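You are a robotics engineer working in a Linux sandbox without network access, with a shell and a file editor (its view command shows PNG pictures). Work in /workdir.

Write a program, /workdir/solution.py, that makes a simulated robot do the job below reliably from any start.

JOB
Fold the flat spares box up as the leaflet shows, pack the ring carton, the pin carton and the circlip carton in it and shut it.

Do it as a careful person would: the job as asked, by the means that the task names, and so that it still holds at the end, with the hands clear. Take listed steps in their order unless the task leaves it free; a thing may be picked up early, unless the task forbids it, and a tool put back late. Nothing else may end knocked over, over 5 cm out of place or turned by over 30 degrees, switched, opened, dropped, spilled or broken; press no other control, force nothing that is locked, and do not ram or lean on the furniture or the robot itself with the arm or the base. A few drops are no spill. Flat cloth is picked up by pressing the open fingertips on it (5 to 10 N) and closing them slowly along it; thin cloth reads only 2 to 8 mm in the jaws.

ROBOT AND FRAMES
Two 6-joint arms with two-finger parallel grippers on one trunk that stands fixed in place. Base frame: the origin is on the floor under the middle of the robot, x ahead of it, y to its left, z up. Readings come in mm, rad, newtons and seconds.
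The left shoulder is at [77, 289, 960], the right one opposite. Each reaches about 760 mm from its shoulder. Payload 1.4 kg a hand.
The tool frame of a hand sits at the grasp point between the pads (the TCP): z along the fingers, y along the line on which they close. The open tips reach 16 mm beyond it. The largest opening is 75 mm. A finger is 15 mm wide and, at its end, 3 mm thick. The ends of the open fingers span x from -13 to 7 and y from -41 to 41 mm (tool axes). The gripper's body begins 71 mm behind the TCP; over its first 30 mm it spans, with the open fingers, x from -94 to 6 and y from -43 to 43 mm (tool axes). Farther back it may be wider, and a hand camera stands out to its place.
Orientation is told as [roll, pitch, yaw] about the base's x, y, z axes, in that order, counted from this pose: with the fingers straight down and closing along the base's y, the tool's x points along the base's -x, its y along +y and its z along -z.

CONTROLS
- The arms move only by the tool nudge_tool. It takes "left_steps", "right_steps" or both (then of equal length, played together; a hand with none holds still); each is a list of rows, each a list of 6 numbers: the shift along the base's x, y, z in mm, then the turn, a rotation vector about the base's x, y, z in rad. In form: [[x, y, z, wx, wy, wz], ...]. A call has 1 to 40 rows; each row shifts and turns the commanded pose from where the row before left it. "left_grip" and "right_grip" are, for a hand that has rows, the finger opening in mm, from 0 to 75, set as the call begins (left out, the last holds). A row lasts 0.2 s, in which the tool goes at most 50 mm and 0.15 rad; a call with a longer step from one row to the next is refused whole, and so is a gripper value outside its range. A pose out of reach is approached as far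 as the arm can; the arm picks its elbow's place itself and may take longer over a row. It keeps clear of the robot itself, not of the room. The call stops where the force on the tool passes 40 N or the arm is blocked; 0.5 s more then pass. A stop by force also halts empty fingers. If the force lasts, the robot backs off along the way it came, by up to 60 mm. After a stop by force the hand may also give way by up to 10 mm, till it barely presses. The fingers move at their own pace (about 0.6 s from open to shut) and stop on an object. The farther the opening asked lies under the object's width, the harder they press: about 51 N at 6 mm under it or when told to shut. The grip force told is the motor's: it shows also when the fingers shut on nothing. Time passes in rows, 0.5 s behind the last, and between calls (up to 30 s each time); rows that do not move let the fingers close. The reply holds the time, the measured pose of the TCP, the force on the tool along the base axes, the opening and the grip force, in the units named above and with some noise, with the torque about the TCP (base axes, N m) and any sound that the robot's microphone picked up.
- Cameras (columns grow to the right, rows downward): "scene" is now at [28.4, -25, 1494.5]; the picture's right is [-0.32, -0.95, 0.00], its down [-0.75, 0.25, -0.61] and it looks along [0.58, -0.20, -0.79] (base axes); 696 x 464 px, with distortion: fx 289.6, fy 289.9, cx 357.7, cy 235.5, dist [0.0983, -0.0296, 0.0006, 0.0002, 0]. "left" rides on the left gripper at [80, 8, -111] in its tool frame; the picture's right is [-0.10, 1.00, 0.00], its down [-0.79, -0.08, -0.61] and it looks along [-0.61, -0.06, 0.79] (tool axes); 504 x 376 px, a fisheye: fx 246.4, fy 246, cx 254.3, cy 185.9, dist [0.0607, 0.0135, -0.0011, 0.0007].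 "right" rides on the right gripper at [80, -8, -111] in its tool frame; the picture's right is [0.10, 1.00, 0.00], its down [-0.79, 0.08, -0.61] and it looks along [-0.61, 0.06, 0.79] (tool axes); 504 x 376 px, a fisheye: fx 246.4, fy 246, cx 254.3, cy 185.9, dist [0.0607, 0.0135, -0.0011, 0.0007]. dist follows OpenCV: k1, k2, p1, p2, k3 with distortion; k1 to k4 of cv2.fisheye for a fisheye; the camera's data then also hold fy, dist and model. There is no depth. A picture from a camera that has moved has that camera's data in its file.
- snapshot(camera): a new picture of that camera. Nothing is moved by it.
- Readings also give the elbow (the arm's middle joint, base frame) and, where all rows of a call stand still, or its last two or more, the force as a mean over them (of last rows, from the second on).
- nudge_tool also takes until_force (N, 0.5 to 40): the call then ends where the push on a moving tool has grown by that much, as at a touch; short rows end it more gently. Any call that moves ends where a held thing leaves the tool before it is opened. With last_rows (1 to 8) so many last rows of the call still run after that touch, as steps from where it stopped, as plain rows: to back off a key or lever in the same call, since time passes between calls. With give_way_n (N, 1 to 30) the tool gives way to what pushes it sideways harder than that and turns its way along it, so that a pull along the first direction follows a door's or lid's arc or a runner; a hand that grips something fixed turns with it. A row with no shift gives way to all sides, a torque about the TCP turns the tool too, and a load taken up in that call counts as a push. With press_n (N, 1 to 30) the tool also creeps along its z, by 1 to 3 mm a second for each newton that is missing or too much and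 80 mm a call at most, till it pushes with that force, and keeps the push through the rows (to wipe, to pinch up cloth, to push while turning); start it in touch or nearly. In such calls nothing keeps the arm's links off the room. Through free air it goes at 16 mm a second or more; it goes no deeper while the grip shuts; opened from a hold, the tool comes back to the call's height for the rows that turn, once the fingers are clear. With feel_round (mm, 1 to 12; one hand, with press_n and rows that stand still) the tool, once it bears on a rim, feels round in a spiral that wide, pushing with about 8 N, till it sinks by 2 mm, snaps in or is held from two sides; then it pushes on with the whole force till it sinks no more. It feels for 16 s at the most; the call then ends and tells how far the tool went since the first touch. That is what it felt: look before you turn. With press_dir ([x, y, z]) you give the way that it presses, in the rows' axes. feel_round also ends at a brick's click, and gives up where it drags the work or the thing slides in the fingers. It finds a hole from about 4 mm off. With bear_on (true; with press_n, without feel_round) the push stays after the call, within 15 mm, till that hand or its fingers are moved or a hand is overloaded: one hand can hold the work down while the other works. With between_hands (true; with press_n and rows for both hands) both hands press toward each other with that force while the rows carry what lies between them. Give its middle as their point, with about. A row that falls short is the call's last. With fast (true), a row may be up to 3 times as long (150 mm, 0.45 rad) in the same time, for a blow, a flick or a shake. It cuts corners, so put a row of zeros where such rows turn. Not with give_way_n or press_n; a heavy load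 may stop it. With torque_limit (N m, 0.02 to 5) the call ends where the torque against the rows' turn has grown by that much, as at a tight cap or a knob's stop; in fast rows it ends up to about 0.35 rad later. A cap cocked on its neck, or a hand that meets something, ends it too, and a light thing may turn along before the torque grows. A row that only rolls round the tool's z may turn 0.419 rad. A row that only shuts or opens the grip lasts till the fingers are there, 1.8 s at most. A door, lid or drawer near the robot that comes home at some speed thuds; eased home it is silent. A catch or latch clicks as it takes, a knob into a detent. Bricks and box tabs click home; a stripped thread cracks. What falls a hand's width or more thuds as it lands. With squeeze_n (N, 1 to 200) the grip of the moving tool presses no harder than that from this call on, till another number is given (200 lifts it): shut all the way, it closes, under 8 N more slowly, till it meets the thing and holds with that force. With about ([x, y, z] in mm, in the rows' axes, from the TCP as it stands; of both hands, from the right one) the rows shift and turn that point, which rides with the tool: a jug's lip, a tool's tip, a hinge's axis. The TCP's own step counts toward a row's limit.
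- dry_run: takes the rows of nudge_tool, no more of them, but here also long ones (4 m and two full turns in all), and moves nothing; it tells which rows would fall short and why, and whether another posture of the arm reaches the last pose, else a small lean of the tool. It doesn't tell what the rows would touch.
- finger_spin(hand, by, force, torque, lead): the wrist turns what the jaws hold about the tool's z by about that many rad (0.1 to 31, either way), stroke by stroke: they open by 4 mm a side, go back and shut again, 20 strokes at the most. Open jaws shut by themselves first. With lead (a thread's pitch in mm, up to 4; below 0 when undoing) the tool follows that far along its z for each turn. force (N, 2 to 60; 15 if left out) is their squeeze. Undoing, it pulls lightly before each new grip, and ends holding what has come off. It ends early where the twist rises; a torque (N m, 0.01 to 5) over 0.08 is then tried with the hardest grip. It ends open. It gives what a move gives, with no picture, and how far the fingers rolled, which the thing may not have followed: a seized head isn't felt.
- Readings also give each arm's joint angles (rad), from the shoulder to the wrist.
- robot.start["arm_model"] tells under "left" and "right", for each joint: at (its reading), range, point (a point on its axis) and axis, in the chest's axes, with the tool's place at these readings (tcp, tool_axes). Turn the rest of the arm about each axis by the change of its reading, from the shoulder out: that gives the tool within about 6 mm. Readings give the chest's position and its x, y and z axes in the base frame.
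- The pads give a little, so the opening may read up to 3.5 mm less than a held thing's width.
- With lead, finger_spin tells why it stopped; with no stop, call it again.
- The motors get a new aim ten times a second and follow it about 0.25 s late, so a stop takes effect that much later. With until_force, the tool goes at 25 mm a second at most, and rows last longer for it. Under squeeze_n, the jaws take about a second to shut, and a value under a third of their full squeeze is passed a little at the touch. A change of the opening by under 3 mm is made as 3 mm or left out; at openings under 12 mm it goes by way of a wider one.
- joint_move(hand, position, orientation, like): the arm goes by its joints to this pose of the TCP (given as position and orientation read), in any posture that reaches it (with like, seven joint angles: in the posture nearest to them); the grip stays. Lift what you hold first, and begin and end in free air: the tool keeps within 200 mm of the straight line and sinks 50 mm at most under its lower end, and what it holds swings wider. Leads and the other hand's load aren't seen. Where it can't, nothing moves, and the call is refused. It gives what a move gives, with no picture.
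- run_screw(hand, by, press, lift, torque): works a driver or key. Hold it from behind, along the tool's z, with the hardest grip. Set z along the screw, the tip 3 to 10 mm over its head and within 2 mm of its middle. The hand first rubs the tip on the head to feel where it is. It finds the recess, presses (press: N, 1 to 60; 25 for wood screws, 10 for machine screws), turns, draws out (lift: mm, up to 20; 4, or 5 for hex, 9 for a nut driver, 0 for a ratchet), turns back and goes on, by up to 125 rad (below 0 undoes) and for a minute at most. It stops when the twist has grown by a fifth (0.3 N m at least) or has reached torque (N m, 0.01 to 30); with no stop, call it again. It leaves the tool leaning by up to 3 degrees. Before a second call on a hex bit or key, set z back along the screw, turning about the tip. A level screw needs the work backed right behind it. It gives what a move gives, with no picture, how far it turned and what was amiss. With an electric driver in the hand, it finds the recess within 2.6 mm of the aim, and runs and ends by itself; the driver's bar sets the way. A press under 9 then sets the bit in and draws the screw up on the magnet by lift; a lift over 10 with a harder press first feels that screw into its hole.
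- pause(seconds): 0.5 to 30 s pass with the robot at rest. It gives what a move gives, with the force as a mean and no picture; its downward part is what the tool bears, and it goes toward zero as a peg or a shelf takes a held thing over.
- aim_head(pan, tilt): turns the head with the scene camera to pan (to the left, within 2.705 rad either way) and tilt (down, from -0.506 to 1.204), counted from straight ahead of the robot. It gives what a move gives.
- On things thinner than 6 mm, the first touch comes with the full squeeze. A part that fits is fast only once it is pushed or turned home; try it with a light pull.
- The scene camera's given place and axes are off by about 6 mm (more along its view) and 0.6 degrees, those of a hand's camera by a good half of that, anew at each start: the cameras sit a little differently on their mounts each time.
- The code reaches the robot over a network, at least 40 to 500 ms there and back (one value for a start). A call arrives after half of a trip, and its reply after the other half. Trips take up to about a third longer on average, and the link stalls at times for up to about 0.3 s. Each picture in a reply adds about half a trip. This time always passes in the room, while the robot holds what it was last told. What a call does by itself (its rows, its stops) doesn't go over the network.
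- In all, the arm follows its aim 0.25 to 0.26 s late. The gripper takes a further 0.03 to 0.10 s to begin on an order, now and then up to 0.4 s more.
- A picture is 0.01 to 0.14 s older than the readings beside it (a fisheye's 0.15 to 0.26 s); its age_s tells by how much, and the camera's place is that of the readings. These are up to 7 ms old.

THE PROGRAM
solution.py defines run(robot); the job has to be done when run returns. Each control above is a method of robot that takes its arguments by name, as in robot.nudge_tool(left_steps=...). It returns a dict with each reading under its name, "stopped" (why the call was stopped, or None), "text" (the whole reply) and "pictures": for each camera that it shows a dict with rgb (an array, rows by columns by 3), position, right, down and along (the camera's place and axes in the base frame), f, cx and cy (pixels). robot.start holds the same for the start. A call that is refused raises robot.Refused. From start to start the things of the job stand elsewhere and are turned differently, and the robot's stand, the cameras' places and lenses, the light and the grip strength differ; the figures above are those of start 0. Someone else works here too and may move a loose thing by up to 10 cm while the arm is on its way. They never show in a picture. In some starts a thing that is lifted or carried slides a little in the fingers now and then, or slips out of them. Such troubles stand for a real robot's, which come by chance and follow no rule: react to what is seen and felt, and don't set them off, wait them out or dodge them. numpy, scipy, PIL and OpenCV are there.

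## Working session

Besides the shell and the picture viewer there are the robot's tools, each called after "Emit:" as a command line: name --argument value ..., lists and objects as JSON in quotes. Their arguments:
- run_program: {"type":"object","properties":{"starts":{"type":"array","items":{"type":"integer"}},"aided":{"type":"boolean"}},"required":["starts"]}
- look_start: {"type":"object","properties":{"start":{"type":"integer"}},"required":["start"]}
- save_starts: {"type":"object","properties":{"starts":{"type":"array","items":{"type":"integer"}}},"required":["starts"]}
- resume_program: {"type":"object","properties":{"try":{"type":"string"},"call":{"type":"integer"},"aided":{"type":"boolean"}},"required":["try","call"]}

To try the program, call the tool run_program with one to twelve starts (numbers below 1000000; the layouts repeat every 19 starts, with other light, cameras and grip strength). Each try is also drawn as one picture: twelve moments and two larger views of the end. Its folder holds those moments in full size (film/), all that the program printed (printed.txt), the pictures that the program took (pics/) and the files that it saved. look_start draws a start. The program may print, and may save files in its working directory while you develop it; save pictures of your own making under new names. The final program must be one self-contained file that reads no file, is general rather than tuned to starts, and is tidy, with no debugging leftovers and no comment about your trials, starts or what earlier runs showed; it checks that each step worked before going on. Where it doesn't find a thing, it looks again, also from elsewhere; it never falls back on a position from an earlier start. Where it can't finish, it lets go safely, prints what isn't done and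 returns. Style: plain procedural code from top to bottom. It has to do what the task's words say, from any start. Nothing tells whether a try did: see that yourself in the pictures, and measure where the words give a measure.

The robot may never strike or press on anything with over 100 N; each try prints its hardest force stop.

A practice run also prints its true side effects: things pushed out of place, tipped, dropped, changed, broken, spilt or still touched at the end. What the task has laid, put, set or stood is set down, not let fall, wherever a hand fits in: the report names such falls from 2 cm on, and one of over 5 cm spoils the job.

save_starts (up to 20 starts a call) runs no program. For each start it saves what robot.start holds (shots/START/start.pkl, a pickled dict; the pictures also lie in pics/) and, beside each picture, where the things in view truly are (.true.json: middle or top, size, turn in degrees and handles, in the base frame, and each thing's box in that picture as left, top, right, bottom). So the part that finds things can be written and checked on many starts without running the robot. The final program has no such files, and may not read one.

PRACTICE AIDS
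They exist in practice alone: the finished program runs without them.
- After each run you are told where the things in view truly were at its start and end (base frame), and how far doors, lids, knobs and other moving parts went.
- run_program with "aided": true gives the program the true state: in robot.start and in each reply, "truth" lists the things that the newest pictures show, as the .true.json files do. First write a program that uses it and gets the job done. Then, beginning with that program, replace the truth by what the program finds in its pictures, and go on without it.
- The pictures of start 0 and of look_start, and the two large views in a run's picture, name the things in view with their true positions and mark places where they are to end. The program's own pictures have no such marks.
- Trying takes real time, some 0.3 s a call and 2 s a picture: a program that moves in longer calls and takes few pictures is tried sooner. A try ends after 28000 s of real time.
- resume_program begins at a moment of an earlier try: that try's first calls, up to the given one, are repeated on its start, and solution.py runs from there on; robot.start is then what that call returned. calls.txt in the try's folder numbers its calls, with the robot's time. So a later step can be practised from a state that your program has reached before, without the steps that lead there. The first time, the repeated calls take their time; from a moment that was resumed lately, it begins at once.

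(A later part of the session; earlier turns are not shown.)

Emit:
resume_program --try "097_start67" --call 524 --aided true

```text
start 67: the program ran to its end; ended at 1398 s after 166 calls; force stops 0; side effects: none; picture: runs/102_start67/film.png
truly, at the start (base frame, mm): flat spares box middle [331.0, 113.0, 741.0], turned 15.0 degrees; ring carton middle [319.0, -183.0, 749.0], turned 128.0 degrees; flat spares box inside top [331.0, 114.0, 743.0], turned 15.0 degrees; pin carton middle [199.0, -94.0, 750.0], turned -164.0 degrees; circlip carton middle [416.0, -123.0, 749.0], turned 89.0 degrees; flat spares box back wall middle [307.0, 205.0, 741.0], turned to -0.0 degrees (shut 90.0, open 0.0); flat spares box left side middle [214.0, 82.0, 741.0], turned to 0.0 degrees (shut 90.0, open 0.0); flat spares box front wall middle [355.0, 20.0, 741.0], turned to -0.0 degrees (shut 90.0, open 0.0); flat spares box wall top middle [362.0, -7.0, 741.0], turned to -0.0 degrees (shut 90.0, open 0.0); flat spares box left back ear middle [191.0, 175.0, 741.0], turned to 0.0 degrees (shut 90.0, open 0.0); flat spares box right side middle [448.0, 143.0, 741.0], turned to 0.0 degrees (shut 90.0, open 0.0); flat spares box left front ear middle [239.0, -12.0, 741.0], turned to -0.0 degrees (shut 90.0, open 0.0); flat spares box inner wall middle [369.0, -33.0, 741.0], turned to -0.0 degrees (shut 90.0, open 0.0); flat spares box right back ear middle [424.0, 235.0, 741.0], turned to 0.0 degrees (shut 90.0, open 0.0); flat spares box right front ear middle [472.0, 49.0, 741.0], turned to -0.0 degrees (shut 90.0, open 0.0); flat spares box lid middle [284.0, 293.0, 741.0], turned to -0.0 degrees (shut 90.0, open 0.0)
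truly, at the end (base frame, mm): flat spares box middle [397.0, 100.0, 741.0], turned 8.0 degrees; flat spares box inside top [397.0, 101.0, 743.0], turned 8.0 degrees; flat spares box left back ear middle [319.0, 158.0, 766.0], turned to 89.5 degrees (shut 90.0, open 0.0); flat spares box back wall middle [387.0, 172.0, 766.0], turned to 87.5 degrees (shut 90.0, open 0.0); flat spares box lid middle [396.0, 107.0, 787.0], turned to 94.8 degrees (shut 90.0, open 0.0); flat spares box left lid wing middle [305.0, 92.0, 769.0], turned to 88.4 degrees (shut 90.0, open 0.0); flat spares box left side middle [301.0, 87.0, 766.0], turned to 89.6 degrees (shut 90.0, open 0.0); leaflet middle [614.0, 177.0, 873.0], turned -91.0 degrees; flat spares box right side middle [493.0, 113.0, 766.0], turned to 89.6 degrees (shut 90.0, open 0.0); flat spares box wall top middle [406.0, 32.0, 790.0], turned to 83.9 degrees (shut 90.0, open 0.0)
truly, parts that move: flat spares box back wall turns from 90 (shut) to 0 (open) degrees: -0 at the start, -0.1 to 90.6 on the way, 87.5 at the end; flat spares box left side turns from 90 (shut) to 0 (open) degrees: 0 at the start, 0 to 135.3 on the way, 89.6 at the end; flat spares box front wall turns from 90 (shut) to 0 (open) degrees: -0 at the start, -0.1 to 98.7 on the way, 89.4 at the end; flat spares box wall top turns from 90 (shut) to 0 (open) degrees: -0 at the start, -0 to 94.5 on the way, 83.9 at the end; flat spares box left back ear turns from 90 (shut) to 0 (open) degrees: 0 at the start, -1.8 to 152.1 on the way, 89.5 at the end; flat spares box right side turns from 90 (shut) to 0 (open) degrees: 0 at the start, 0 to 134.4 on the way, 89.6 at the end; flat spares box left front ear turns from 90 (shut) to 0 (open) degrees: -0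 at the start, -1.8 to 128.4 on the way, 89.6 at the end; flat spares box inner wall turns from 90 (shut) to 0 (open) degrees: -0 at the start, -1.2 to 110 on the way, 95.2 at the end
```

```bash
cd /workdir && ./p "" 170 | tail -60
```

```text
== 102_start67
--- pack_cartons at call 524, clock 1117
 524 >> slide l at [-50. -68.  24.] from [378.  50.  23.] to [395.  90.   8.]
 527 l 96/108 box 378 56 y23 (-0 -3 +0) s- 89 fe- 90 be- 89 s+ 89 fe+ 90 be+ 93 fr 90 rim 80 in 99 bk 20/24 w- 89
 535 l 116/126 box 398 92 y7 (+1 -3 -0)
 535 >> pack lid: l 0.0/2.9 at [-105. -213.    1.] z [-57. -13. -81.] hold [0, 0] [  0.   0. 100.] var 0.0 5s
   [545] stopped in row 3 (left hand): the held thing left the tool; the commanded pose is now the measured one
   [546] stopped in row 1 (left hand): the held thing left the tool; the commanded pose is now the measured one
 546 !! a carton is not in the jaws 
 554 A 193/207 box 398 92 y7 (-1 -2 +0) lid 23 flp 46 w+ 90
 562 >> pack lid: l 0.0/3.0 at [-104. -214.    1.] z [-56. -15. -81.] hold [0, 0] [  0.  -0. 100.] var 0.0 1s
 576 l 1/2 0/0 77/86 box 398 92 y7 (-1 -2 +0)
 588 >> pack lid: l 0.0/1.0 at [56. -8.  2.] z [-24. -26. -93.] hold [0, 0] [ -0.  -0. 100.] var 0.5 1s
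 602 l 107/122 box 398 92 y7 (-1 -2 +0)
 614 >> pack lid: r 0.0/0.3 at [16. -8.  2.] z [ 35.  -6. -93.] hold [0, 0] [  0.   0. 100.] var 0.0 1s
 618 >> pack lid: r 0.0/0.3 at [16. -8.  2.] z [ 35. -10. -93.] hold [0, 0] [  0.   0. 100.] var 0.0 0s
 632 r 84/101 box 398 92 y7 (-2 -1 -0)
--- shut_box at call 640, clock 1318
 640 >> shut flap: l 0.0/0.8 at 0.0 z [   0.   -0. -100.] hold [-50. -69.] [  0.  62. -79.] var 0.0 0s
 642 r 146/167 box 398 92 y7 (-2 -0 -0)
 649 l 76/99 box 398 92 y7 (-2 -1 +0) rim 83/78 in 96/101
       pushed 99% 0.8 N  bk 84 lid 61
       pushed 100% 1.6 N  bk 90 lid 66
 661 r 88/96 box 398 92 y7 (-2 +0 +0) rim 84/78
       pushed 95% 5.3 N  lid 71 flp 110
       pushed 58% 4.9 N  bk 85 lid 75 flp 105
       pushed 100% 4.0 N  lid 84 flp 92
       pushed 100% 5.0 N  lid 95 flp 85
 690 A 167/178 box 397 100 y8 (-1 -3 -0)
--- end at call 690, clock 1397
```

```bash
cd /workdir && grep -n DEVSHOW src/*.py dev/common.py; cat src/i_pry.py; cat dev/common.py
```

```text
src/i_pry.py:55:    DEVSHOW(job, move, plan, 'press')
src/i_pry.py:60:    DEVSHOW(job, move, plan, 'shut')
src/i_pry.py:68:    DEVSHOW(job, move, plan, '%.0f' % (plan.top / DEG))
dev/common.py:55:def DEVSHOW(job,move,plan,tag):
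# ---------------------------------------------------------------- prying a flat edge off the table

PRY_FORCE, PRY_GAP = 22.0, 6.5


def pry_rots(job, move, level, tilts):
    """Rotations of a hand that tilts about the crease, from the one at which both fingertips are down."""
    return turn(np.outer(tilts, box_pose(job.x)[1] @ PANELS[INDEX[move.crease]].axis)) @ level


def pry_tips(job, move, rot, opening):
    """The fingertip that stands on the blank, and the one beyond its edge."""
    out = np.sign(rot[:, 1] @ box_pose(job.x)[1] @ PANELS[INDEX[move.crease]].way) * EY * opening / 2
    return lowest_point(rot) * [1, 0, 1] - out, lowest_point(rot) * [1, 0, 1] + out


def bearing_down(rots, point, shares):
    """Forces and moments with which shares of the prying force bear down at a point of the tool."""
    forces = np.outer(shares, -PRY_FORCE * EZ)
    return np.hstack([forces, np.cross(rots @ (point - TIP), forces)])


def plan_pry(job, move):
    best, way, stages = NO_PLAN, PANELS[INDEX[move.crease]].way, [present_panels(job)] * 4
    for lean, twist, k in grid_points(np.arange(-40, 41, 8), [90, 270], range(len(move.spots))):
        rot = tool_choices(box_heading(job, -way) + 4 * DEG * np.sign(lean), [0], [lean], [twist], False)[0]
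        spot, inner = move.spots[int(k)], pry_tips(job, move, rot, WIDE)[0]
        rots = np.array([pry_rots(job, move, rot, [-0.04, -0.04, top / 2, top]) for top in move.tops])
        pivot = in_box(job, [*spot, HALF_CARD] + (PRY_GAP - WIDE) * way)
        pushes = np.array([bearing_down(some, inner, [0, 1, 1, 1]) for some in rots])
        for hand in HANDS:
            rated = path_costs(job, hand, pivot + np.outer([25, 0, 0, 0], EZ) - rots @ inner, rots, WIDE, stages, pushes,
                               [move.panel])
            totals = (rated.costs + 2 * (move.tops[0] - move.tops[rated.keep]) + 3.4 * (lean != 0) + 3 * (1 + rot[2, 2])
                      + 0.3 * (k > 0) + retry_cost(job, hand, spot, rot))
            if totals.min(initial=99) < best.total:
                best = SimpleNamespace(hand=hand, total=totals.min(), rot=rot, at=spot,
                                       top=move.tops[rated.keep[totals.argmin()]])
    return best


def pry_edge(job, move, plan):
    """With one fingertip pressed on the blank, takes an edge with the other and tilts the hand."""
    hand, arm, width = plan.hand, job.arms[plan.hand], lever(move.crease, plan.at)
    if arm.holds is not None:
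        stand_off(job, hand)
    park(job, OTHER[hand])
    inner, outer = pry_tips(job, move, plan.rot, WIDE)
    rot = pry_rots(job, move, plan.rot, [-HALF_CARD * 2 / WIDE])[0]
    foot = [*plan.at, -HALF_CARD] + PRY_GAP * PANELS[INDEX[move.crease]].way
    travel(job, hand, at_tip(in_box(job, foot) + 20 * EZ, rot, outer), WIDE)
    glance(job, hand)
    through(job, hand, in_box(job, foot) + np.outer([14, 9, 5, 2, 0, 0, 0, 0, 0, 0], EZ), rot, outer,
            bearing_down(rot, (inner + outer) / 2, [0, 0, 0, 0, 0.05, 0.15, 0.3, 0.5, 0.75, 1]), rest=1)
    DEVSHOW(job, move, plan, 'press')
    level, pivot = tool_pose(job, hand)[1], tip_place(job, hand, inner)
    through(job, hand, [pivot] * 2, level, inner, bearing_down(level, 0.85 * inner + 0.15 * outer, [1, 1]))
    arm.gripping = True
    send(job, {hand: arm.aim[None]}, {hand: width + 2}, rest=9, squeeze_n=move.squeeze)
    DEVSHOW(job, move, plan, 'shut')
    tilts = 1.04 * plan.top * np.clip(np.arange(-1, 22) / (plan.top / 0.09 + 1), 0, 1)
    span = max(arm.opening - width, 0)
    openings = span * np.cos(tilts) + np.sqrt(width ** 2 - (span * np.sin(tilts)) ** 2)
    rots = pry_rots(job, move, level, tilts)
    points = [pivot + rot @ (inner - pry_tips(job, move, plan.rot, opening)[0]) for rot, opening in zip(rots, openings)]
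    follow(job, {hand: (points - rots @ inner, rots)}, {hand: width + 1}, surge=60, squeeze_n=move.squeeze + 1,
           pushes={hand: bearing_down(rots, inner, np.full(len(rots), 1.1))})
    DEVSHOW(job, move, plan, '%.0f' % (plan.top / DEG))
    send(job, {hand: np.linspace(arm.aim, arm.q, 5)[1:]}, {hand: WIDE}, squeeze_n=200)
    stand_off(job, hand, 40)
    expect(job, move.crease, 0.5 * plan.top, 14 * DEG)
    loosen(job, 3)
    glance(job, hand)


def tipbox(job,h,T=TIP): return local(box_pose(job.x),tip_place(job,h,T))
def tr(name): return DEV.truth.get(TRUE_NAMES[SHORT.index(name)],{}).get('now',np.nan)
def tb():
    b=DEV.truth.get('flat spares box'); return b['centre']+[b['yaw'],b['tilt']] if b else [0]*5
def cheat(job):
    for n,k in zip(TRUE_NAMES,PANELS[1:]):
        t=DEV.truth.get(n,{}).get('now')
        if t is not None: expect(job,k.name,t*DEG,1*DEG)
def trs(job=None):
    s=''
    for i,k in enumerate(SHORT):
        t=tr(k); e=job.x[FOLDS][i]/DEG if job else t
        if abs(t-DEV.shown.get(k,0))>2.5 or abs(t-e)>6: s+=' %s %.0f'%(k,t)+('/%.0f'%e if abs(t-e)>2.5 else '')+('MISS' if abs(t-e)>12 else ''); DEV.shown[k]=t
    return s+(' TILT %.0f'%tb()[4] if tb()[4]>1 else '')
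DEV.shown={}; DEV.cheat=True; DEV.extra=True; DEV.verbose=False
def snap(job,*names):
    for n in names: take_picture(job,n)
def note(job,hand,tag=''):
    b=tb(); print('%4d %s %s box %.0f %.0f y%.0f (%+.0f %+.0f %+.0f)'%(DEV.calls,hand[0],tag,b[0],b[1],b[3],job.x[0]-b[0],job.x[1]-b[1],wrap(job.x[5]-b[3]*DEG)/DEG)+trs(job))
_glance=glance; _look_again=look_again; _read=read_creases; _fit_share=fit_share
def fit_share(views):
    DEV.share=' '.join('%d/%d'%(v.fit.shown,v.fit.sought) for v in views); return _fit_share(views)
def glance(job,hand):
    try: _glance(job,hand)
    finally: note(job,hand,DEV.share)
def look_again(job):
    try: return _look_again(job)
    finally: note(job,'A',DEV.share)
_find_plan=find_plan
def find_plan(job,move):
    t=time.process_time(); name=move.planner.__name__[5:]+' '+getattr(move,'panel',getattr(move,'name',''))
    try: p=_find_plan(job,move)
    finally: t=time.process_time()-t
    B=box_pose(job.x)[1]
    print('%4d >> %s: %s %.1f/%.1f at %s z %s hold %s %s var %.1f %.0fs'%(DEV.calls,name,p.hand[0],getattr(p,'cost',0),p.total,np.round(getattr(p,'at',getattr(p,'slot',0))),(B.T@p.rot[:,2]*100).round(),getattr(p,'spot',[0,0])[:2],(B.T@getattr(p,'hold_rot',B)[:,2]*100).round(),job.variety,t))
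    return p
_slide_box=slide_box
def slide_box(job,piece):
    print('%4d >> slide %s at %s from %s to %s'%(DEV.calls,piece.hand[0],piece.spot,(piece.route[0]/[1,1,DEG]).round(),(piece.route[-1]/[1,1,DEG]).round())); _slide_box(job,piece)
_try_move=try_move
def try_move(job,move,attempt):
    ckpt(job,'%d'%DEV.calls,DEV.step,True); _try_move(job,move,attempt)
def _failed(self,*a):
    Exception.__init__(self,*a); print('%4d !! %s'%(DEV.calls,a[0]),trs())
Failed.__init__=_failed
_lean_on=lean_on
def lean_on(job,plan,point,force,rows=5):
    _lean_on(job,plan,point,force,rows)
    if DEV.verbose: print('       lean',np.array(point,float),force,'at',box_tip(job,plan),trs())
_push_along=push_along
def push_along(job,plan,track,*a):
    r=_push_along(job,plan,track,*a); print('       pushed %.0f%% %.1f N'%(100*r[0]/(len(track.points)-1),np.linalg.norm(r[1])),trs()); return r
DEV_STEPS=[(f.__name__,f) for _,f in STEPS]

def DEVSHOW(job,move,plan,tag):
    arm=job.arms[plan.hand]; way=PANELS[INDEX[move.crease]].way; i,o=pry_tips(job,move,plan.rot,arm.opening); i,o=tipbox(job,plan.hand,i),tipbox(job,plan.hand,o)
    _print('%s%s[w%.1f g%.0f z%.0f I%.0f,%.1f O%.0f,%.1f t%.0f]'%('\n      ' if tag=='press' else '',tag,arm.opening,job.reply[plan.hand+'_grip_force'],job.reply[plan.hand+'_wrist_force'][2],way@i,i[2],way@o,o[2],tr(SHORT[INDEX[move.crease]-1])),end=' ',file=_out,flush=True)
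```

```bash
cd /workdir && sed -i '/DEVSHOW/d' src/i_pry.py && ./build.py all
```

```text
(no output)
```

Emit:
run_program --starts '[75,76,77,78,79,80,81,82,83,84,85,86]' --aided false

```text
start 75: the program ran to its end; ended at 1402 s after 729 calls; force stops 1, the hardest at 40 N; side effects: none; picture: runs/103_start75/film.png
truly, at the start (base frame, mm): flat spares box middle [338.0, 138.0, 741.0], turned 24.0 degrees; ring carton middle [473.0, -67.0, 749.0], turned -132.0 degrees; flat spares box inside top [338.0, 140.0, 743.0], turned 24.0 degrees; pin carton middle [530.0, -124.0, 750.0], turned 74.0 degrees; circlip carton middle [567.0, -29.0, 749.0], turned 55.0 degrees; flat spares box back wall middle [300.0, 226.0, 741.0], turned to -0.0 degrees (shut 90.0, open 0.0); flat spares box right side middle [449.0, 187.0, 741.0], turned to 0.0 degrees (shut 90.0, open 0.0); flat spares box right back ear middle [410.0, 274.0, 741.0], turned to 0.0 degrees (shut 90.0, open 0.0); flat spares box front wall middle [377.0, 51.0, 741.0], turned to -0.0 degrees (shut 90.0, open 0.0); flat spares box left front ear middle [267.0, 1.0, 741.0], turned to -0.0 degrees (shut 90.0, open 0.0); flat spares box inner wall middle [399.0, 1.0, 741.0], turned to -0.0 degrees (shut 90.0, open 0.0); flat spares box wall top middle [388.0, 26.0, 741.0], turned to -0.0 degrees (shut 90.0, open 0.0); flat spares box left side middle [228.0, 90.0, 741.0], turned to 0.0 degrees (shut 90.0, open 0.0); flat spares box right front ear middle [488.0, 98.0, 741.0], turned to -0.0 degrees (shut 90.0, open 0.0); flat spares box lid middle [264.0, 309.0, 741.0], turned to -0.0 degrees (shut 90.0, open 0.0); flat spares box left back ear middle [190.0, 177.0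, 741.0], turned to 0.0 degrees (shut 90.0, open 0.0)
truly, at the end (base frame, mm): flat spares box middle [424.0, 45.0, 741.0], turned 28.0 degrees; flat spares box inside top [423.0, 46.0, 743.0], turned 28.0 degrees; leaflet middle [532.0, 430.0, 873.0], turned -46.0 degrees; flat spares box back wall middle [390.0, 109.0, 766.0], turned to 87.5 degrees (shut 90.0, open 0.0); flat spares box lid middle [421.0, 51.0, 786.0], turned to 95.3 degrees (shut 90.0, open 0.0); flat spares box left front ear middle [396.0, -47.0, 766.0], turned to 89.6 degrees (shut 90.0, open 0.0); flat spares box right side middle [509.0, 90.0, 766.0], turned to 89.7 degrees (shut 90.0, open 0.0)
truly, parts that move: flat spares box back wall turns from 90 (shut) to 0 (open) degrees: -0 at the start, -0.3 to 90.6 on the way, 87.5 at the end; flat spares box right side turns from 90 (shut) to 0 (open) degrees: 0 at the start, 0 to 134.4 on the way, 89.7 at the end; flat spares box right back ear turns from 90 (shut) to 0 (open) degrees: 0 at the start, -0.5 to 158.4 on the way, 89.4 at the end; flat spares box front wall turns from 90 (shut) to 0 (open) degrees: -0 at the start, -0 to 107 on the way, 89.4 at the end; flat spares box left front ear turns from 90 (shut) to 0 (open) degrees: -0 at the start, -1.1 to 148.5 on the way, 89.6 at the end; flat spares box inner wall turns from 90 (shut) to 0 (open) degrees: -0 at the start, -1.3 to 108.8 on the way, 87.3 at the end; flat spares box wall top turns from 90 (shut) to 0 (open) degrees: -0 at the start, -0 to 97.6 on the way, 92 at the end; flat spares box left side turns from 90 (shut) to 0 (open) degrees: 0 at the start, 0 to 134.8 on the way, 89.7 at the end

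start 76: the program ran to its end; ended at 1589 s after 724 calls; force stops 0; side effects: none; picture: runs/103_start76/film.png
truly, at the start (base frame, mm): flat spares box middle [484.0, 100.0, 741.0], turned -9.0 degrees; ring carton middle [482.0, -226.0, 749.0], turned -63.0 degrees; flat spares box inside top [484.0, 102.0, 743.0], turned -9.0 degrees; pin carton middle [589.0, -179.0, 750.0], turned -159.0 degrees; circlip carton middle [415.0, -128.0, 749.0], turned 177.0 degrees; flat spares box left side middle [365.0, 118.0, 741.0], turned to 0.0 degrees (shut 90.0, open 0.0); flat spares box left back ear middle [379.0, 212.0, 741.0], turned to 0.0 degrees (shut 90.0, open 0.0); flat spares box left front ear middle [350.0, 22.0, 741.0], turned to -0.0 degrees (shut 90.0, open 0.0); flat spares box inner wall middle [462.0, -48.0, 741.0], turned to -0.0 degrees (shut 90.0, open 0.0); flat spares box wall top middle [466.0, -21.0, 741.0], turned to -0.0 degrees (shut 90.0, open 0.0); flat spares box front wall middle [470.0, 6.0, 741.0], turned to -0.0 degrees (shut 90.0, open 0.0); flat spares box back wall middle [498.0, 195.0, 741.0], turned to -0.0 degrees (shut 90.0, open 0.0); flat spares box left lid wing middle [403.0, 304.0, 741.0], turned to 0.0 degrees (shut 90.0, open 0.0); flat spares box lid middle [511.0, 285.0, 741.0], turned to -0.0 degrees (shut 90.0, open 0.0); flat spares box right front ear middle [589.0, -14.0, 741.0], turned to -0.0 degrees (shut 90.0, open 0.0); flat spares box right side middle [603.0, 82.0, 741.0], turned to 0.0 degrees (shut 90.0, open 0.0)
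truly, at the end (base frame, mm): flat spares box inside top [444.0, 60.0, 743.0], turned 1.0 degrees; flat spares box left back ear middle [374.0, 126.0, 766.0], turned to 89.5 degrees (shut 90.0, open 0.0); flat spares box back wall middle [444.0, 131.0, 766.0], turned to 87.5 degrees (shut 90.0, open 0.0); flat spares box left lid wing middle [352.0, 63.0, 769.0], turned to 88.8 degrees (shut 90.0, open 0.0); flat spares box left side middle [348.0, 58.0, 766.0], turned to 89.6 degrees (shut 90.0, open 0.0); flat spares box lid middle [444.0, 66.0, 787.0], turned to 94.7 degrees (shut 90.0, open 0.0)
truly, parts that move: flat spares box left side turns from 90 (shut) to 0 (open) degrees: 0 at the start, 0 to 133.6 on the way, 89.6 at the end; flat spares box left back ear turns from 90 (shut) to 0 (open) degrees: 0 at the start, 0 to 152.7 on the way, 89.5 at the end; flat spares box left front ear turns from 90 (shut) to 0 (open) degrees: -0 at the start, -0 to 123.1 on the way, 89.6 at the end; flat spares box inner wall turns from 90 (shut) to 0 (open) degrees: -0 at the start, -1.3 to 110.4 on the way, 97.4 at the end; flat spares box wall top turns from 90 (shut) to 0 (open) degrees: -0 at the start, -0 to 97.3 on the way, 81.7 at the end; flat spares box front wall turns from 90 (shut) to 0 (open) degrees: -0 at the start, -0 to 97 on the way, 89.5 at the end; flat spares box back wall turns from 90 (shut) to 0 (open) degrees: -0 at the start, -0.6 to 90.6 on the way, 87.5 at the end; flat spares box left lid wing turns from 90 (shut) to 0 (open) degrees: 0 at the start, 0 to 155.1 on the way, 88.8 at the end

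start 77: the program ran to its end; ended at 1551 s after 702 calls; force stops 0; side effects: none; picture: runs/103_start77/film.png
truly, at the start (base frame, mm): flat spares box middle [490.0, 120.0, 741.0], turned 4.0 degrees; ring carton middle [612.0, -178.0, 749.0], turned -52.0 degrees; flat spares box inside top [490.0, 122.0, 743.0], turned 4.0 degrees; pin carton middle [485.0, -88.0, 750.0], turned 15.0 degrees; circlip carton middle [445.0, -173.0, 749.0], turned -140.0 degrees; flat spares box left side middle [370.0, 112.0, 741.0], turned to 0.0 degrees (shut 90.0, open 0.0); flat spares box left back ear middle [364.0, 207.0, 741.0], turned to 0.0 degrees (shut 90.0, open 0.0); flat spares box left front ear middle [376.0, 15.0, 741.0], turned to -0.0 degrees (shut 90.0, open 0.0); flat spares box left lid wing middle [368.0, 302.0, 741.0], turned to 0.0 degrees (shut 90.0, open 0.0); flat spares box back wall middle [484.0, 216.0, 741.0], turned to -0.0 degrees (shut 90.0, open 0.0); flat spares box front wall middle [497.0, 25.0, 741.0], turned to -0.0 degrees (shut 90.0, open 0.0); flat spares box wall top middle [498.0, -3.0, 741.0], turned to -0.0 degrees (shut 90.0, open 0.0); flat spares box inner wall middle [500.0, -30.0, 741.0], turned to -0.0 degrees (shut 90.0, open 0.0); flat spares box lid middle [478.0, 306.0, 741.0], turned to 0.0 degrees (shut 90.0, open 0.0); flat spares box right side middle [611.0, 128.0, 741.0], turned to 0.0 degrees (shut 90.0, open 0.0); flat spares box right back ear middle [604.0, 223.0, 741.0], turned to 0.0 degrees (shut 90.0, open 0.0)
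truly, at the end (base frame, mm): flat spares box inside top [441.0, 57.0, 743.0], turned 0.0 degrees; flat spares box left back ear middle [371.0, 124.0, 766.0], turned to 89.5 degrees (shut 90.0, open 0.0); flat spares box back wall middle [441.0, 128.0, 766.0], turned to 87.5 degrees (shut 90.0, open 0.0); flat spares box left lid wing middle [349.0, 60.0, 768.0], turned to 88.4 degrees (shut 90.0, open 0.0); flat spares box lid middle [441.0, 63.0, 787.0], turned to 94.9 degrees (shut 90.0, open 0.0); flat spares box left side middle [345.0, 55.0, 766.0], turned to 89.7 degrees (shut 90.0, open 0.0)
truly, parts that move: flat spares box left side turns from 90 (shut) to 0 (open) degrees: 0 at the start, 0 to 132.7 on the way, 89.7 at the end; flat spares box left back ear turns from 90 (shut) to 0 (open) degrees: 0 at the start, 0 to 151.8 on the way, 89.5 at the end; flat spares box left front ear turns from 90 (shut) to 0 (open) degrees: -0 at the start, -0 to 129.3 on the way, 89.6 at the end; flat spares box left lid wing turns from 90 (shut) to 0 (open) degrees: 0 at the start, -0.6 to 154.1 on the way, 88.4 at the end; flat spares box back wall turns from 90 (shut) to 0 (open) degrees: -0 at the start, -0.5 to 90.6 on the way, 87.5 at the end; flat spares box front wall turns from 90 (shut) to 0 (open) degrees: -0 at the start, -0 to 99.9 on the way, 89.4 at the end; flat spares box wall top turns from 90 (shut) to 0 (open) degrees: -0 at the start, -0 to 98.8 on the way, 85.9 at the end; flat spares box inner wall turns from 90 (shut) to 0 (open) degrees: -0 at the start, -1.4 to 110.2 on the way, 93.2 at the end

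start 78: the program ran to its end; ended at 1342 s after 631 calls; force stops 0; side effects: none; picture: runs/103_start78/film.png
truly, at the start (base frame, mm): flat spares box middle [437.0, 122.0, 741.0], turned 14.0 degrees; ring carton middle [409.0, -154.0, 749.0], turned -121.0 degrees; flat spares box inside top [437.0, 124.0, 743.0], turned 14.0 degrees; pin carton middle [487.0, -105.0, 750.0], turned 123.0 degrees; circlip carton middle [289.0, -77.0, 749.0], turned 168.0 degrees; flat spares box left back ear middle [297.0, 184.0, 741.0], turned to 0.0 degrees (shut 90.0, open 0.0); flat spares box left side middle [320.0, 92.0, 741.0], turned to 0.0 degrees (shut 90.0, open 0.0); flat spares box back wall middle [413.0, 215.0, 741.0], turned to -0.0 degrees (shut 90.0, open 0.0); flat spares box left front ear middle [344.0, -2.0, 741.0], turned to -0.0 degrees (shut 90.0, open 0.0); flat spares box left lid wing middle [283.0, 278.0, 741.0], turned to 0.0 degrees (shut 90.0, open 0.0); flat spares box lid middle [391.0, 302.0, 741.0], turned to -0.0 degrees (shut 90.0, open 0.0); flat spares box front wall middle [461.0, 29.0, 741.0], turned to -0.0 degrees (shut 90.0, open 0.0); flat spares box inner wall middle [474.0, -23.0, 741.0], turned to -0.0 degrees (shut 90.0, open 0.0); flat spares box wall top middle [468.0, 3.0, 741.0], turned to -0.0 degrees (shut 90.0, open 0.0); flat spares box right back ear middle [530.0, 244.0, 741.0], turned to 0.0 degrees (shut 90.0, open 0.0); flat spares box right side middle [554.0, 152.0, 741.0], turned to 0.0 degrees (shut 90.0, open 0.0)
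truly, at the end (base frame, mm): flat spares box middle [414.0, 67.0, 741.0], turned 28.0 degrees; flat spares box inside top [414.0, 68.0, 743.0], turned 28.0 degrees; flat spares box back wall middle [380.0, 131.0, 766.0], turned to 87.5 degrees (shut 90.0, open 0.0); flat spares box lid middle [411.0, 73.0, 787.0], turned to 94.8 degrees (shut 90.0, open 0.0); flat spares box right side middle [499.0, 113.0, 766.0], turned to 89.6 degrees (shut 90.0, open 0.0)
truly, parts that move: flat spares box left back ear turns from 90 (shut) to 0 (open) degrees: 0 at the start, -1.4 to 147.7 on the way, 89.5 at the end; flat spares box left side turns from 90 (shut) to 0 (open) degrees: 0 at the start, 0 to 134.9 on the way, 89.6 at the end; flat spares box back wall turns from 90 (shut) to 0 (open) degrees: -0 at the start, -0.4 to 90.5 on the way, 87.5 at the end; flat spares box left front ear turns from 90 (shut) to 0 (open) degrees: -0 at the start, -1.4 to 136.4 on the way, 89.6 at the end; flat spares box left lid wing turns from 90 (shut) to 0 (open) degrees: 0 at the start, -0.9 to 149.6 on the way, 87.8 at the end; flat spares box lid turns from 90 (shut) to 0 (open) degrees: -0 at the start, -0 to 94.8 on the way, 94.8 at the end; flat spares box front wall turns from 90 (shut) to 0 (open) degrees: -0 at the start, -0 to 98.3 on the way, 89.4 at the end; flat spares box inner wall turns from 90 (shut) to 0 (open) degrees: -0 at the start, -1.3 to 109.6 on the way, 94.8 at the end

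start 79: the program ran to its end; ended at 1171 s after 566 calls; force stops 1, the hardest at 40 N; side effects: none; picture: runs/103_start79/film.png
truly, at the start (base frame, mm): flat spares box middle [465.0, 247.0, 741.0], turned -160.0 degrees; ring carton middle [431.0, -119.0, 749.0], turned -96.0 degrees; flat spares box inside top [466.0, 245.0, 743.0], turned -160.0 degrees; pin carton middle [531.0, -169.0, 750.0], turned 56.0 degrees; circlip carton middle [362.0, -14.0, 749.0], turned 164.0 degrees; flat spares box right side middle [352.0, 205.0, 741.0], turned to 0.0 degrees (shut 90.0, open 0.0); flat spares box right front ear middle [318.0, 297.0, 741.0], turned to -0.0 degrees (shut 90.0, open 0.0); flat spares box right lid wing middle [427.0, 31.0, 741.0], turned to 0.0 degrees (shut 90.0, open 0.0); flat spares box right back ear middle [385.0, 116.0, 741.0], turned to 0.0 degrees (shut 90.0, open 0.0); flat spares box front wall middle [432.0, 337.0, 741.0], turned to -0.0 degrees (shut 90.0, open 0.0); flat spares box wall top middle [422.0, 363.0, 741.0], turned to -0.0 degrees (shut 90.0, open 0.0); flat spares box inner wall middle [413.0, 388.0, 741.0], turned to 0.0 degrees (shut 90.0, open 0.0); flat spares box back wall middle [498.0, 157.0, 741.0], turned to -0.0 degrees (shut 90.0, open 0.0); flat spares box lid flap middle [560.0, -8.0, 741.0], turned to 0.0 degrees (shut 90.0, open 0.0); flat spares box lid middle [530.0, 72.0, 741.0], turned to 0.0 degrees (shut 90.0, open 0.0); flat spares box left side middle [578.0, 289.0, 741.0], turned to 0.0 degrees (shut 90.0, open 0.0)
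truly, at the end (base frame, mm): flat spares box middle [409.0, 128.0, 742.0], turned -9.0 degrees; ring carton middle [431.0, -119.0, 749.0], turned -96.0 degrees; flat spares box inside top [409.0, 130.0, 743.0], turned -9.0 degrees; pin carton middle [531.0, -169.0, 750.0], turned 56.0 degrees; circlip carton middle [341.0, -52.0, 749.0], turned 171.0 degrees; flat spares box left lid wing middle [328.0, 332.0, 742.0], turned to 0.1 degrees (shut 90.0, open 0.0); flat spares box left back ear middle [344.0, 215.0, 770.0], turned to 73.5 degrees (shut 90.0, open 0.0); flat spares box lid middle [437.0, 313.0, 741.0], turned to -0.0 degrees (shut 90.0, open 0.0); flat spares box lid flap middle [449.0, 398.0, 742.0], turned to 0.0 degrees (shut 90.0, open 0.0); flat spares box back wall middle [423.0, 223.0, 742.0], turned to 0.0 degrees (shut 90.0, open 0.0); flat spares box left side middle [308.0, 144.0, 765.0], turned to 77.5 degrees (shut 90.0, open 0.0); flat spares box right back ear middle [490.0, 186.0, 768.0], turned to 87.5 degrees (shut 90.0, open 0.0); flat spares box right lid wing middle [546.0, 299.0, 742.0], turned to 0.4 degrees (shut 90.0, open 0.0); flat spares box left front ear middle [324.0, 66.0, 771.0], turned to 77.4 degrees (shut 90.0, open 0.0); flat spares box right side middle [506.0, 114.0, 766.0], turned to 84.0 degrees (shut 90.0, open 0.0); flat spares box inner wall middle [391.0, 16.0, 781.0], turned to 61.6 degrees (shut 90.0, open 0.0)
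truly, parts that move: flat spares box right side turns from 90 (shut) to 0 (open) degrees: 0 at the start, 0 to 143.6 on the way, 84 at the end; flat spares box right front ear turns from 90 (shut) to 0 (open) degrees: -0 at the start, -20.9 to 136.4 on the way, 81.2 at the end; flat spares box right lid wing turns from 90 (shut) to 0 (open) degrees: 0 at the start, 0 to 0.4 on the way, 0.4 at the end; flat spares box right back ear turns from 90 (shut) to 0 (open) degrees: 0 at the start, -20.8 to 149.8 on the way, 87.5 at the end; flat spares box front wall turns from 90 (shut) to 0 (open) degrees: -0 at the start, -0 to 98.3 on the way, 14.7 at the end; flat spares box wall top turns from 90 (shut) to 0 (open) degrees: -0 at the start, -0 to 96.3 on the way, 34.6 at the end; flat spares box inner wall turns from 90 (shut) to 0 (open) degrees: 0 at the start, -0.8 to 113.4 on the way, 61.6 at the end; flat spares box back wall turns from 90 (shut) to 0 (open) degrees: -0 at the start, -0.7 to 0.2 on the way, 0 at the end

start 80: the program ran to its end; ended at 1892 s after 818 calls; force stops 1, the hardest at 40 N; side effects: none; picture: runs/103_start80/film.png
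truly, at the start (base frame, mm): flat spares box middle [372.0, 136.0, 741.0], turned 2.0 degrees; ring carton middle [448.0, -132.0, 749.0], turned 167.0 degrees; flat spares box inside top [372.0, 137.0, 743.0], turned 2.0 degrees; pin carton middle [535.0, -189.0, 750.0], turned -83.0 degrees; circlip carton middle [525.0, -75.0, 749.0], turned -74.0 degrees; flat spares box left side middle [251.0, 132.0, 741.0], turned to 0.0 degrees (shut 90.0, open 0.0); flat spares box front wall middle [375.0, 40.0, 741.0], turned to -0.0 degrees (shut 90.0, open 0.0); flat spares box left front ear middle [255.0, 34.0, 741.0], turned to -0.0 degrees (shut 90.0, open 0.0); flat spares box wall top middle [376.0, 13.0, 741.0], turned to -0.0 degrees (shut 90.0, open 0.0); flat spares box left back ear middle [248.0, 227.0, 741.0], turned to 0.0 degrees (shut 90.0, open 0.0); flat spares box back wall middle [369.0, 231.0, 741.0], turned to -0.0 degrees (shut 90.0, open 0.0); flat spares box inner wall middle [377.0, -14.0, 741.0], turned to -0.0 degrees (shut 90.0, open 0.0); flat spares box right side middle [492.0, 140.0, 741.0], turned to 0.0 degrees (shut 90.0, open 0.0); flat spares box right front ear middle [496.0, 42.0, 741.0], turned to -0.0 degrees (shut 90.0, open 0.0); flat spares box right back ear middle [489.0, 235.0, 741.0], turned to 0.0 degrees (shut 90.0, open 0.0); flat spares box lid middle [365.0, 322.0, 741.0], turned to -0.0 degrees (shut 90.0, open 0.0)
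truly, at the end (base frame, mm): flat spares box middle [473.0, 22.0, 741.0], turned -5.0 degrees; ring carton middle [420.0, 27.0, 752.0], turned 175.0 degrees; flat spares box inside top [473.0, 24.0, 743.0], turned -5.0 degrees; pin carton middle [536.0, 19.0, 753.0], turned -95.0 degrees; circlip carton middle [497.0, 23.0, 752.0], turned -95.0 degrees; flat spares box lid flap middle [486.0, 168.0, 906.0], turned to 59.1 degrees (shut 90.0, open 0.0); flat spares box left lid wing middle [391.0, 150.0, 838.0], turned to 86.4 degrees (shut 90.0, open 0.0); flat spares box lid middle [485.0, 157.0, 829.0], turned to 38.1 degrees (shut 90.0, open 0.0); flat spares box left back ear middle [410.0, 98.0, 766.0], turned to 84.6 degrees (shut 90.0, open 0.0); flat spares box right lid wing middle [576.0, 133.0, 838.0], turned to 87.3 degrees (shut 90.0, open 0.0); flat spares box back wall middle [481.0, 114.0, 754.0], turned to 31.4 degrees (shut 90.0, open 0.0); flat spares box wall top middle [467.0, -46.0, 789.0], turned to 93.9 degrees (shut 90.0, open 0.0)
truly, parts that move: flat spares box left side turns from 90 (shut) to 0 (open) degrees: 0 at the start, 0 to 133.5 on the way, 89.7 at the end; flat spares box front wall turns from 90 (shut) to 0 (open) degrees: -0 at the start, -0 to 104.1 on the way, 89.4 at the end; flat spares box left front ear turns from 90 (shut) to 0 (open) degrees: -0 at the start, -0.2 to 140.9 on the way, 89.6 at the end; flat spares box wall top turns from 90 (shut) to 0 (open) degrees: -0 at the start, -0 to 98.8 on the way, 93.9 at the end; flat spares box left back ear turns from 90 (shut) to 0 (open) degrees: 0 at the start, 0 to 132.8 on the way, 84.6 at the end; flat spares box back wall turns from 90 (shut) to 0 (open) degrees: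 -0 at the start, -0.4 to 90.5 on the way, 31.4 at the end; flat spares box inner wall turns from 90 (shut) to 0 (open) degrees: -0 at the start, -1.3 to 107.5 on the way, 85.3 at the end; flat spares box right side turns from 90 (shut) to 0 (open) degrees: 0 at the start, 0 to 134.1 on the way, 90.3 at the end

start 81: the program ran to its end; ended at 1522 s after 620 calls; force stops 0; side effects: none; picture: runs/103_start81/film.png
truly, at the start (base frame, mm): flat spares box middle [367.0, 73.0, 741.0], turned 40.0 degrees; ring carton middle [548.0, -103.0, 749.0], turned 148.0 degrees; flat spares box inside top [366.0, 74.0, 743.0], turned 40.0 degrees; pin carton middle [608.0, 44.0, 750.0], turned 177.0 degrees; circlip carton middle [419.0, -175.0, 749.0], turned 180.0 degrees; flat spares box back wall middle [306.0, 146.0, 741.0], turned to -0.0 degrees (shut 90.0, open 0.0); flat spares box right back ear middle [398.0, 223.0, 741.0], turned to 0.0 degrees (shut 90.0, open 0.0); flat spares box right side middle [460.0, 151.0, 741.0], turned to 0.0 degrees (shut 90.0, open 0.0); flat spares box left front ear middle [338.0, -79.0, 741.0], turned to -0.0 degrees (shut 90.0, open 0.0); flat spares box lid middle [247.0, 215.0, 741.0], turned to 0.0 degrees (shut 90.0, open 0.0); flat spares box right lid wing middle [330.0, 289.0, 741.0], turned to 0.0 degrees (shut 90.0, open 0.0); leaflet middle [443.0, 395.0, 873.0], turned -34.0 degrees; flat spares box left back ear middle [214.0, 68.0, 741.0], turned to 0.0 degrees (shut 90.0, open 0.0); flat spares box front wall middle [429.0, 0.0, 741.0], turned to -0.0 degrees (shut 90.0, open 0.0); flat spares box inner wall middle [464.0, -42.0, 741.0], turned to 0.0 degrees (shut 90.0, open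 0.0); flat spares box right front ear middle [522.0, 76.0, 741.0], turned to -0.0 degrees (shut 90.0, open 0.0)
truly, at the end (base frame, mm): flat spares box middle [454.0, -169.0, 741.0], turned 135.0 degrees; ring carton middle [414.0, -135.0, 752.0], turned 44.0 degrees; flat spares box inside top [453.0, -170.0, 743.0], turned 135.0 degrees; pin carton middle [499.0, -220.0, 753.0], turned 44.0 degrees; flat spares box lid flap middle [305.0, -320.0, 870.0], turned to 46.0 degrees (shut 90.0, open 0.0); flat spares box left lid wing middle [412.0, -344.0, 819.0], turned to 88.7 degrees (shut 90.0, open 0.0); leaflet middle [443.0, 395.0, 873.0], turned -34.0 degrees; flat spares box lid middle [339.0, -286.0, 804.0], turned to 23.7 degrees (shut 90.0, open 0.0); flat spares box right lid wing middle [281.0, -214.0, 819.0], turned to 89.8 degrees (shut 90.0, open 0.0); flat spares box left back ear middle [457.0, -267.0, 766.0], turned to 90.6 degrees (shut 90.0, open 0.0); flat spares box back wall middle [388.0, -236.0, 750.0], turned to 20.2 degrees (shut 90.0, open 0.0); flat spares box right back ear middle [357.0, -168.0, 766.0], turned to 91.6 degrees (shut 90.0, open 0.0); flat spares box left side middle [523.0, -237.0, 766.0], turned to 88.8 degrees (shut 90.0, open 0.0); flat spares box right side middle [385.0, -101.0, 766.0], turned to 88.8 degrees (shut 90.0, open 0.0); flat spares box wall top middle [503.0, -120.0, 790.0], turned to 80.6 degrees (shut 90.0, open 0.0); flat spares box inner wall middle [500.0, -123.0, 767.0], turned to 98.4 degrees (shut 90.0, open 0.0)
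truly, parts that move: flat spares box back wall turns from 90 (shut) to 0 (open) degrees: -0 at the start, -0.8 to 90.6 on the way, 20.2 at the end; flat spares box right back ear turns from 90 (shut) to 0 (open) degrees: 0 at the start, -1 to 156.8 on the way, 91.6 at the end; flat spares box right side turns from 90 (shut) to 0 (open) degrees: 0 at the start, 0 to 134.7 on the way, 88.8 at the end; flat spares box left front ear turns from 90 (shut) to 0 (open) degrees: -0 at the start, -0 to 130.8 on the way, 89.6 at the end; flat spares box lid turns from 90 (shut) to 0 (open) degrees: 0 at the start, -0.6 to 62.2 on the way, 23.7 at the end; flat spares box right lid wing turns from 90 (shut) to 0 (open) degrees: 0 at the start, -0.5 to 155.2 on the way, 89.8 at the end; flat spares box left back ear turns from 90 (shut) to 0 (open) degrees: 0 at the start, 0 to 153 on the way, 90.6 at the end; flat spares box front wall turns from 90 (shut) to 0 (open) degrees: -0 at the start, -0 to 98.4 on the way, 89.5 at the end

start 82: the program ran to its end; ended at 1336 s after 624 calls; force stops 0; side effects: none; picture: runs/103_start82/film.png
truly, at the start (base frame, mm): flat spares box middle [428.0, 57.0, 741.0], turned -3.0 degrees; ring carton middle [625.0, -139.0, 749.0], turned -59.0 degrees; flat spares box inside top [428.0, 59.0, 743.0], turned -3.0 degrees; pin carton middle [462.0, -198.0, 750.0], turned 113.0 degrees; circlip carton middle [343.0, -167.0, 749.0], turned 13.0 degrees; flat spares box left side middle [308.0, 63.0, 741.0], turned to 0.0 degrees (shut 90.0, open 0.0); flat spares box left front ear middle [303.0, -34.0, 741.0], turned to -0.0 degrees (shut 90.0, open 0.0); flat spares box left back ear middle [312.0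, 158.0, 741.0], turned to 0.0 degrees (shut 90.0, open 0.0); flat spares box front wall middle [423.0, -38.0, 741.0], turned to -0.0 degrees (shut 90.0, open 0.0); flat spares box inner wall middle [421.0, -93.0, 741.0], turned to -0.0 degrees (shut 90.0, open 0.0); flat spares box wall top middle [422.0, -66.0, 741.0], turned to -0.0 degrees (shut 90.0, open 0.0); flat spares box back wall middle [433.0, 153.0, 741.0], turned to -0.0 degrees (shut 90.0, open 0.0); flat spares box left lid wing middle [327.0, 252.0, 741.0], turned to 0.0 degrees (shut 90.0, open 0.0); flat spares box lid middle [437.0, 243.0, 741.0], turned to -0.0 degrees (shut 90.0, open 0.0); flat spares box right side middle [549.0, 51.0, 741.0], turned to 0.0 degrees (shut 90.0, open 0.0); flat spares box right front ear middle [544.0, -46.0, 741.0], turned to -0.0 degrees (shut 90.0, open 0.0)
truly, at the end (base frame, mm): flat spares box inside top [426.0, 55.0, 743.0], turned 2.0 degrees; flat spares box left back ear middle [354.0, 119.0, 766.0], turned to 89.4 degrees (shut 90.0, open 0.0); flat spares box back wall middle [424.0, 125.0, 766.0], turned to 87.5 degrees (shut 90.0, open 0.0); flat spares box left lid wing middle [334.0, 54.0, 768.0], turned to 87.8 degrees (shut 90.0, open 0.0); flat spares box lid middle [426.0, 60.0, 787.0], turned to 94.9 degrees (shut 90.0, open 0.0); flat spares box left side middle [330.0, 49.0, 766.0], turned to 89.6 degrees (shut 90.0, open 0.0)
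truly, parts that move: flat spares box left side turns from 90 (shut) to 0 (open) degrees: 0 at the start, 0 to 134.8 on the way, 89.6 at the end; flat spares box left front ear turns from 90 (shut) to 0 (open) degrees: -0 at the start, -1.1 to 136.4 on the way, 89.6 at the end; flat spares box left back ear turns from 90 (shut) to 0 (open) degrees: 0 at the start, -1.1 to 155.1 on the way, 89.4 at the end; flat spares box front wall turns from 90 (shut) to 0 (open) degrees: -0 at the start, -0.1 to 103 on the way, 89.4 at the end; flat spares box inner wall turns from 90 (shut) to 0 (open) degrees: -0 at the start, -0 to 107.8 on the way, 92.1 at the end; flat spares box wall top turns from 90 (shut) to 0 (open) degrees: -0 at the start, -0 to 95.6 on the way, 87.1 at the end; flat spares box back wall turns from 90 (shut) to 0 (open) degrees: -0 at the start, -0.3 to 90.6 on the way, 87.5 at the end; flat spares box left lid wing turns from 90 (shut) to 0 (open) degrees: 0 at the start, -0.6 to 155.4 on the way, 87.8 at the end

start 83: the program ran to its end; ended at 1600 s after 713 calls; force stops 0; side effects: none; picture: runs/103_start83/film.png
truly, at the start (base frame, mm): flat spares box middle [509.0, 208.0, 741.0], turned 13.0 degrees; ring carton middle [574.0, -42.0, 749.0], turned 146.0 degrees; flat spares box inside top [509.0, 210.0, 743.0], turned 13.0 degrees; pin carton middle [499.0, -83.0, 750.0], turned 90.0 degrees; circlip carton middle [517.0, -164.0, 749.0], turned 143.0 degrees; flat spares box left side middle [392.0, 181.0, 741.0], turned to 0.0 degrees (shut 90.0, open 0.0); flat spares box left front ear middle [414.0, 86.0, 741.0], turned to -0.0 degrees (shut 90.0, open 0.0); flat spares box left back ear middle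 [370.0, 274.0, 741.0], turned to 0.0 degrees (shut 90.0, open 0.0); flat spares box front wall middle [531.0, 115.0, 741.0], turned to -0.0 degrees (shut 90.0, open 0.0); flat spares box back wall middle [488.0, 301.0, 741.0], turned to -0.0 degrees (shut 90.0, open 0.0); flat spares box left lid wing middle [359.0, 368.0, 741.0], turned to 0.0 degrees (shut 90.0, open 0.0); flat spares box wall top middle [537.0, 88.0, 741.0], turned to -0.0 degrees (shut 90.0, open 0.0); flat spares box inner wall middle [543.0, 62.0, 741.0], turned to 0.0 degrees (shut 90.0, open 0.0); flat spares box lid middle [467.0, 390.0, 741.0], turned to 0.0 degrees (shut 90.0, open 0.0); flat spares box right side middle [627.0, 235.0, 741.0], turned to 0.0 degrees (shut 90.0, open 0.0); flat spares box right front ear middle [649.0, 140.0, 741.0], turned to -0.0 degrees (shut 90.0, open 0.0)
truly, at the end (base frame, mm): flat spares box inside top [448.0, 63.0, 743.0], turned 0.0 degrees; flat spares box left back ear middle [378.0, 130.0, 766.0], turned to 89.7 degrees (shut 90.0, open 0.0); flat spares box back wall middle [448.0, 134.0, 766.0], turned to 87.5 degrees (shut 90.0, open 0.0); flat spares box left lid wing middle [355.0, 66.0, 769.0], turned to 88.9 degrees (shut 90.0, open 0.0); flat spares box left side middle [351.0, 62.0, 766.0], turned to 89.6 degrees (shut 90.0, open 0.0); flat spares box lid middle [448.0, 68.0, 787.0], turned to 94.6 degrees (shut 90.0, open 0.0)
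truly, parts that move: flat spares box left side turns from 90 (shut) to 0 (open) degrees: 0 at the start, 0 to 134.1 on the way, 89.6 at the end; flat spares box left front ear turns from 90 (shut) to 0 (open) degrees: -0 at the start, -0.1 to 140.2 on the way, 89.6 at the end; flat spares box left back ear turns from 90 (shut) to 0 (open) degrees: 0 at the start, -0.1 to 156.7 on the way, 89.7 at the end; flat spares box front wall turns from 90 (shut) to 0 (open) degrees: -0 at the start, -0.6 to 104.2 on the way, 89.5 at the end; flat spares box back wall turns from 90 (shut) to 0 (open) degrees: -0 at the start, -0.3 to 90.6 on the way, 87.5 at the end; flat spares box left lid wing turns from 90 (shut) to 0 (open) degrees: 0 at the start, -0.1 to 155.1 on the way, 88.9 at the end; flat spares box wall top turns from 90 (shut) to 0 (open) degrees: -0 at the start, -0 to 98.7 on the way, 79.7 at the end; flat spares box inner wall turns from 90 (shut) to 0 (open) degrees: 0 at the start, 0 to 110.2 on the way, 99.3 at the end

start 84: the program ran to its end; ended at 1610 s after 689 calls; force stops 0; side effects: none; picture: runs/103_start84/film.png
truly, at the start (base frame, mm): flat spares box middle [317.0, 106.0, 741.0], turned -22.0 degrees; ring carton middle [224.0, -187.0, 749.0], turned -103.0 degrees; flat spares box inside top [318.0, 108.0, 743.0], turned -22.0 degrees; pin carton middle [206.0, -80.0, 750.0], turned -97.0 degrees; circlip carton middle [395.0, -174.0, 749.0], turned -171.0 degrees; flat spares box back wall middle [353.0, 195.0, 741.0], turned to -0.0 degrees (shut 90.0, open 0.0); flat spares box right back ear middle [464.0, 151.0, 741.0], turned to 0.0 degrees (shut 90.0, open 0.0); flat spares box lid middle [386.0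, 280.0, 741.0], turned to -0.0 degrees (shut 90.0, open 0.0); flat spares box right side middle [430.0, 62.0, 741.0], turned to 0.0 degrees (shut 90.0, open 0.0); flat spares box left back ear middle [240.0, 239.0, 741.0], turned to 0.0 degrees (shut 90.0, open 0.0); flat spares box inner wall middle [262.0, -33.0, 741.0], turned to -0.0 degrees (shut 90.0, open 0.0); flat spares box right lid wing middle [489.0, 242.0, 741.0], turned to 0.0 degrees (shut 90.0, open 0.0); flat spares box left side middle [205.0, 151.0, 741.0], turned to 0.0 degrees (shut 90.0, open 0.0); flat spares box wall top middle [272.0, -8.0, 741.0], turned to -0.0 degrees (shut 90.0, open 0.0); flat spares box front wall middle [282.0, 17.0, 741.0], turned to -0.0 degrees (shut 90.0, open 0.0); flat spares box right front ear middle [394.0, -28.0, 741.0], turned to -0.0 degrees (shut 90.0, open 0.0)
truly, at the end (base frame, mm): flat spares box inside top [389.0, 61.0, 743.0], turned 28.0 degrees; flat spares box back wall middle [356.0, 124.0, 766.0], turned to 87.5 degrees (shut 90.0, open 0.0); flat spares box lid middle [386.0, 66.0, 787.0], turned to 94.7 degrees (shut 90.0, open 0.0); flat spares box right side middle [475.0, 105.0, 766.0], turned to 90.0 degrees (shut 90.0, open 0.0); leaflet middle [634.0, 200.0, 873.0], turned -90.0 degrees; flat spares box left front ear middle [362.0, -32.0, 766.0], turned to 89.6 degrees (shut 90.0, open 0.0)
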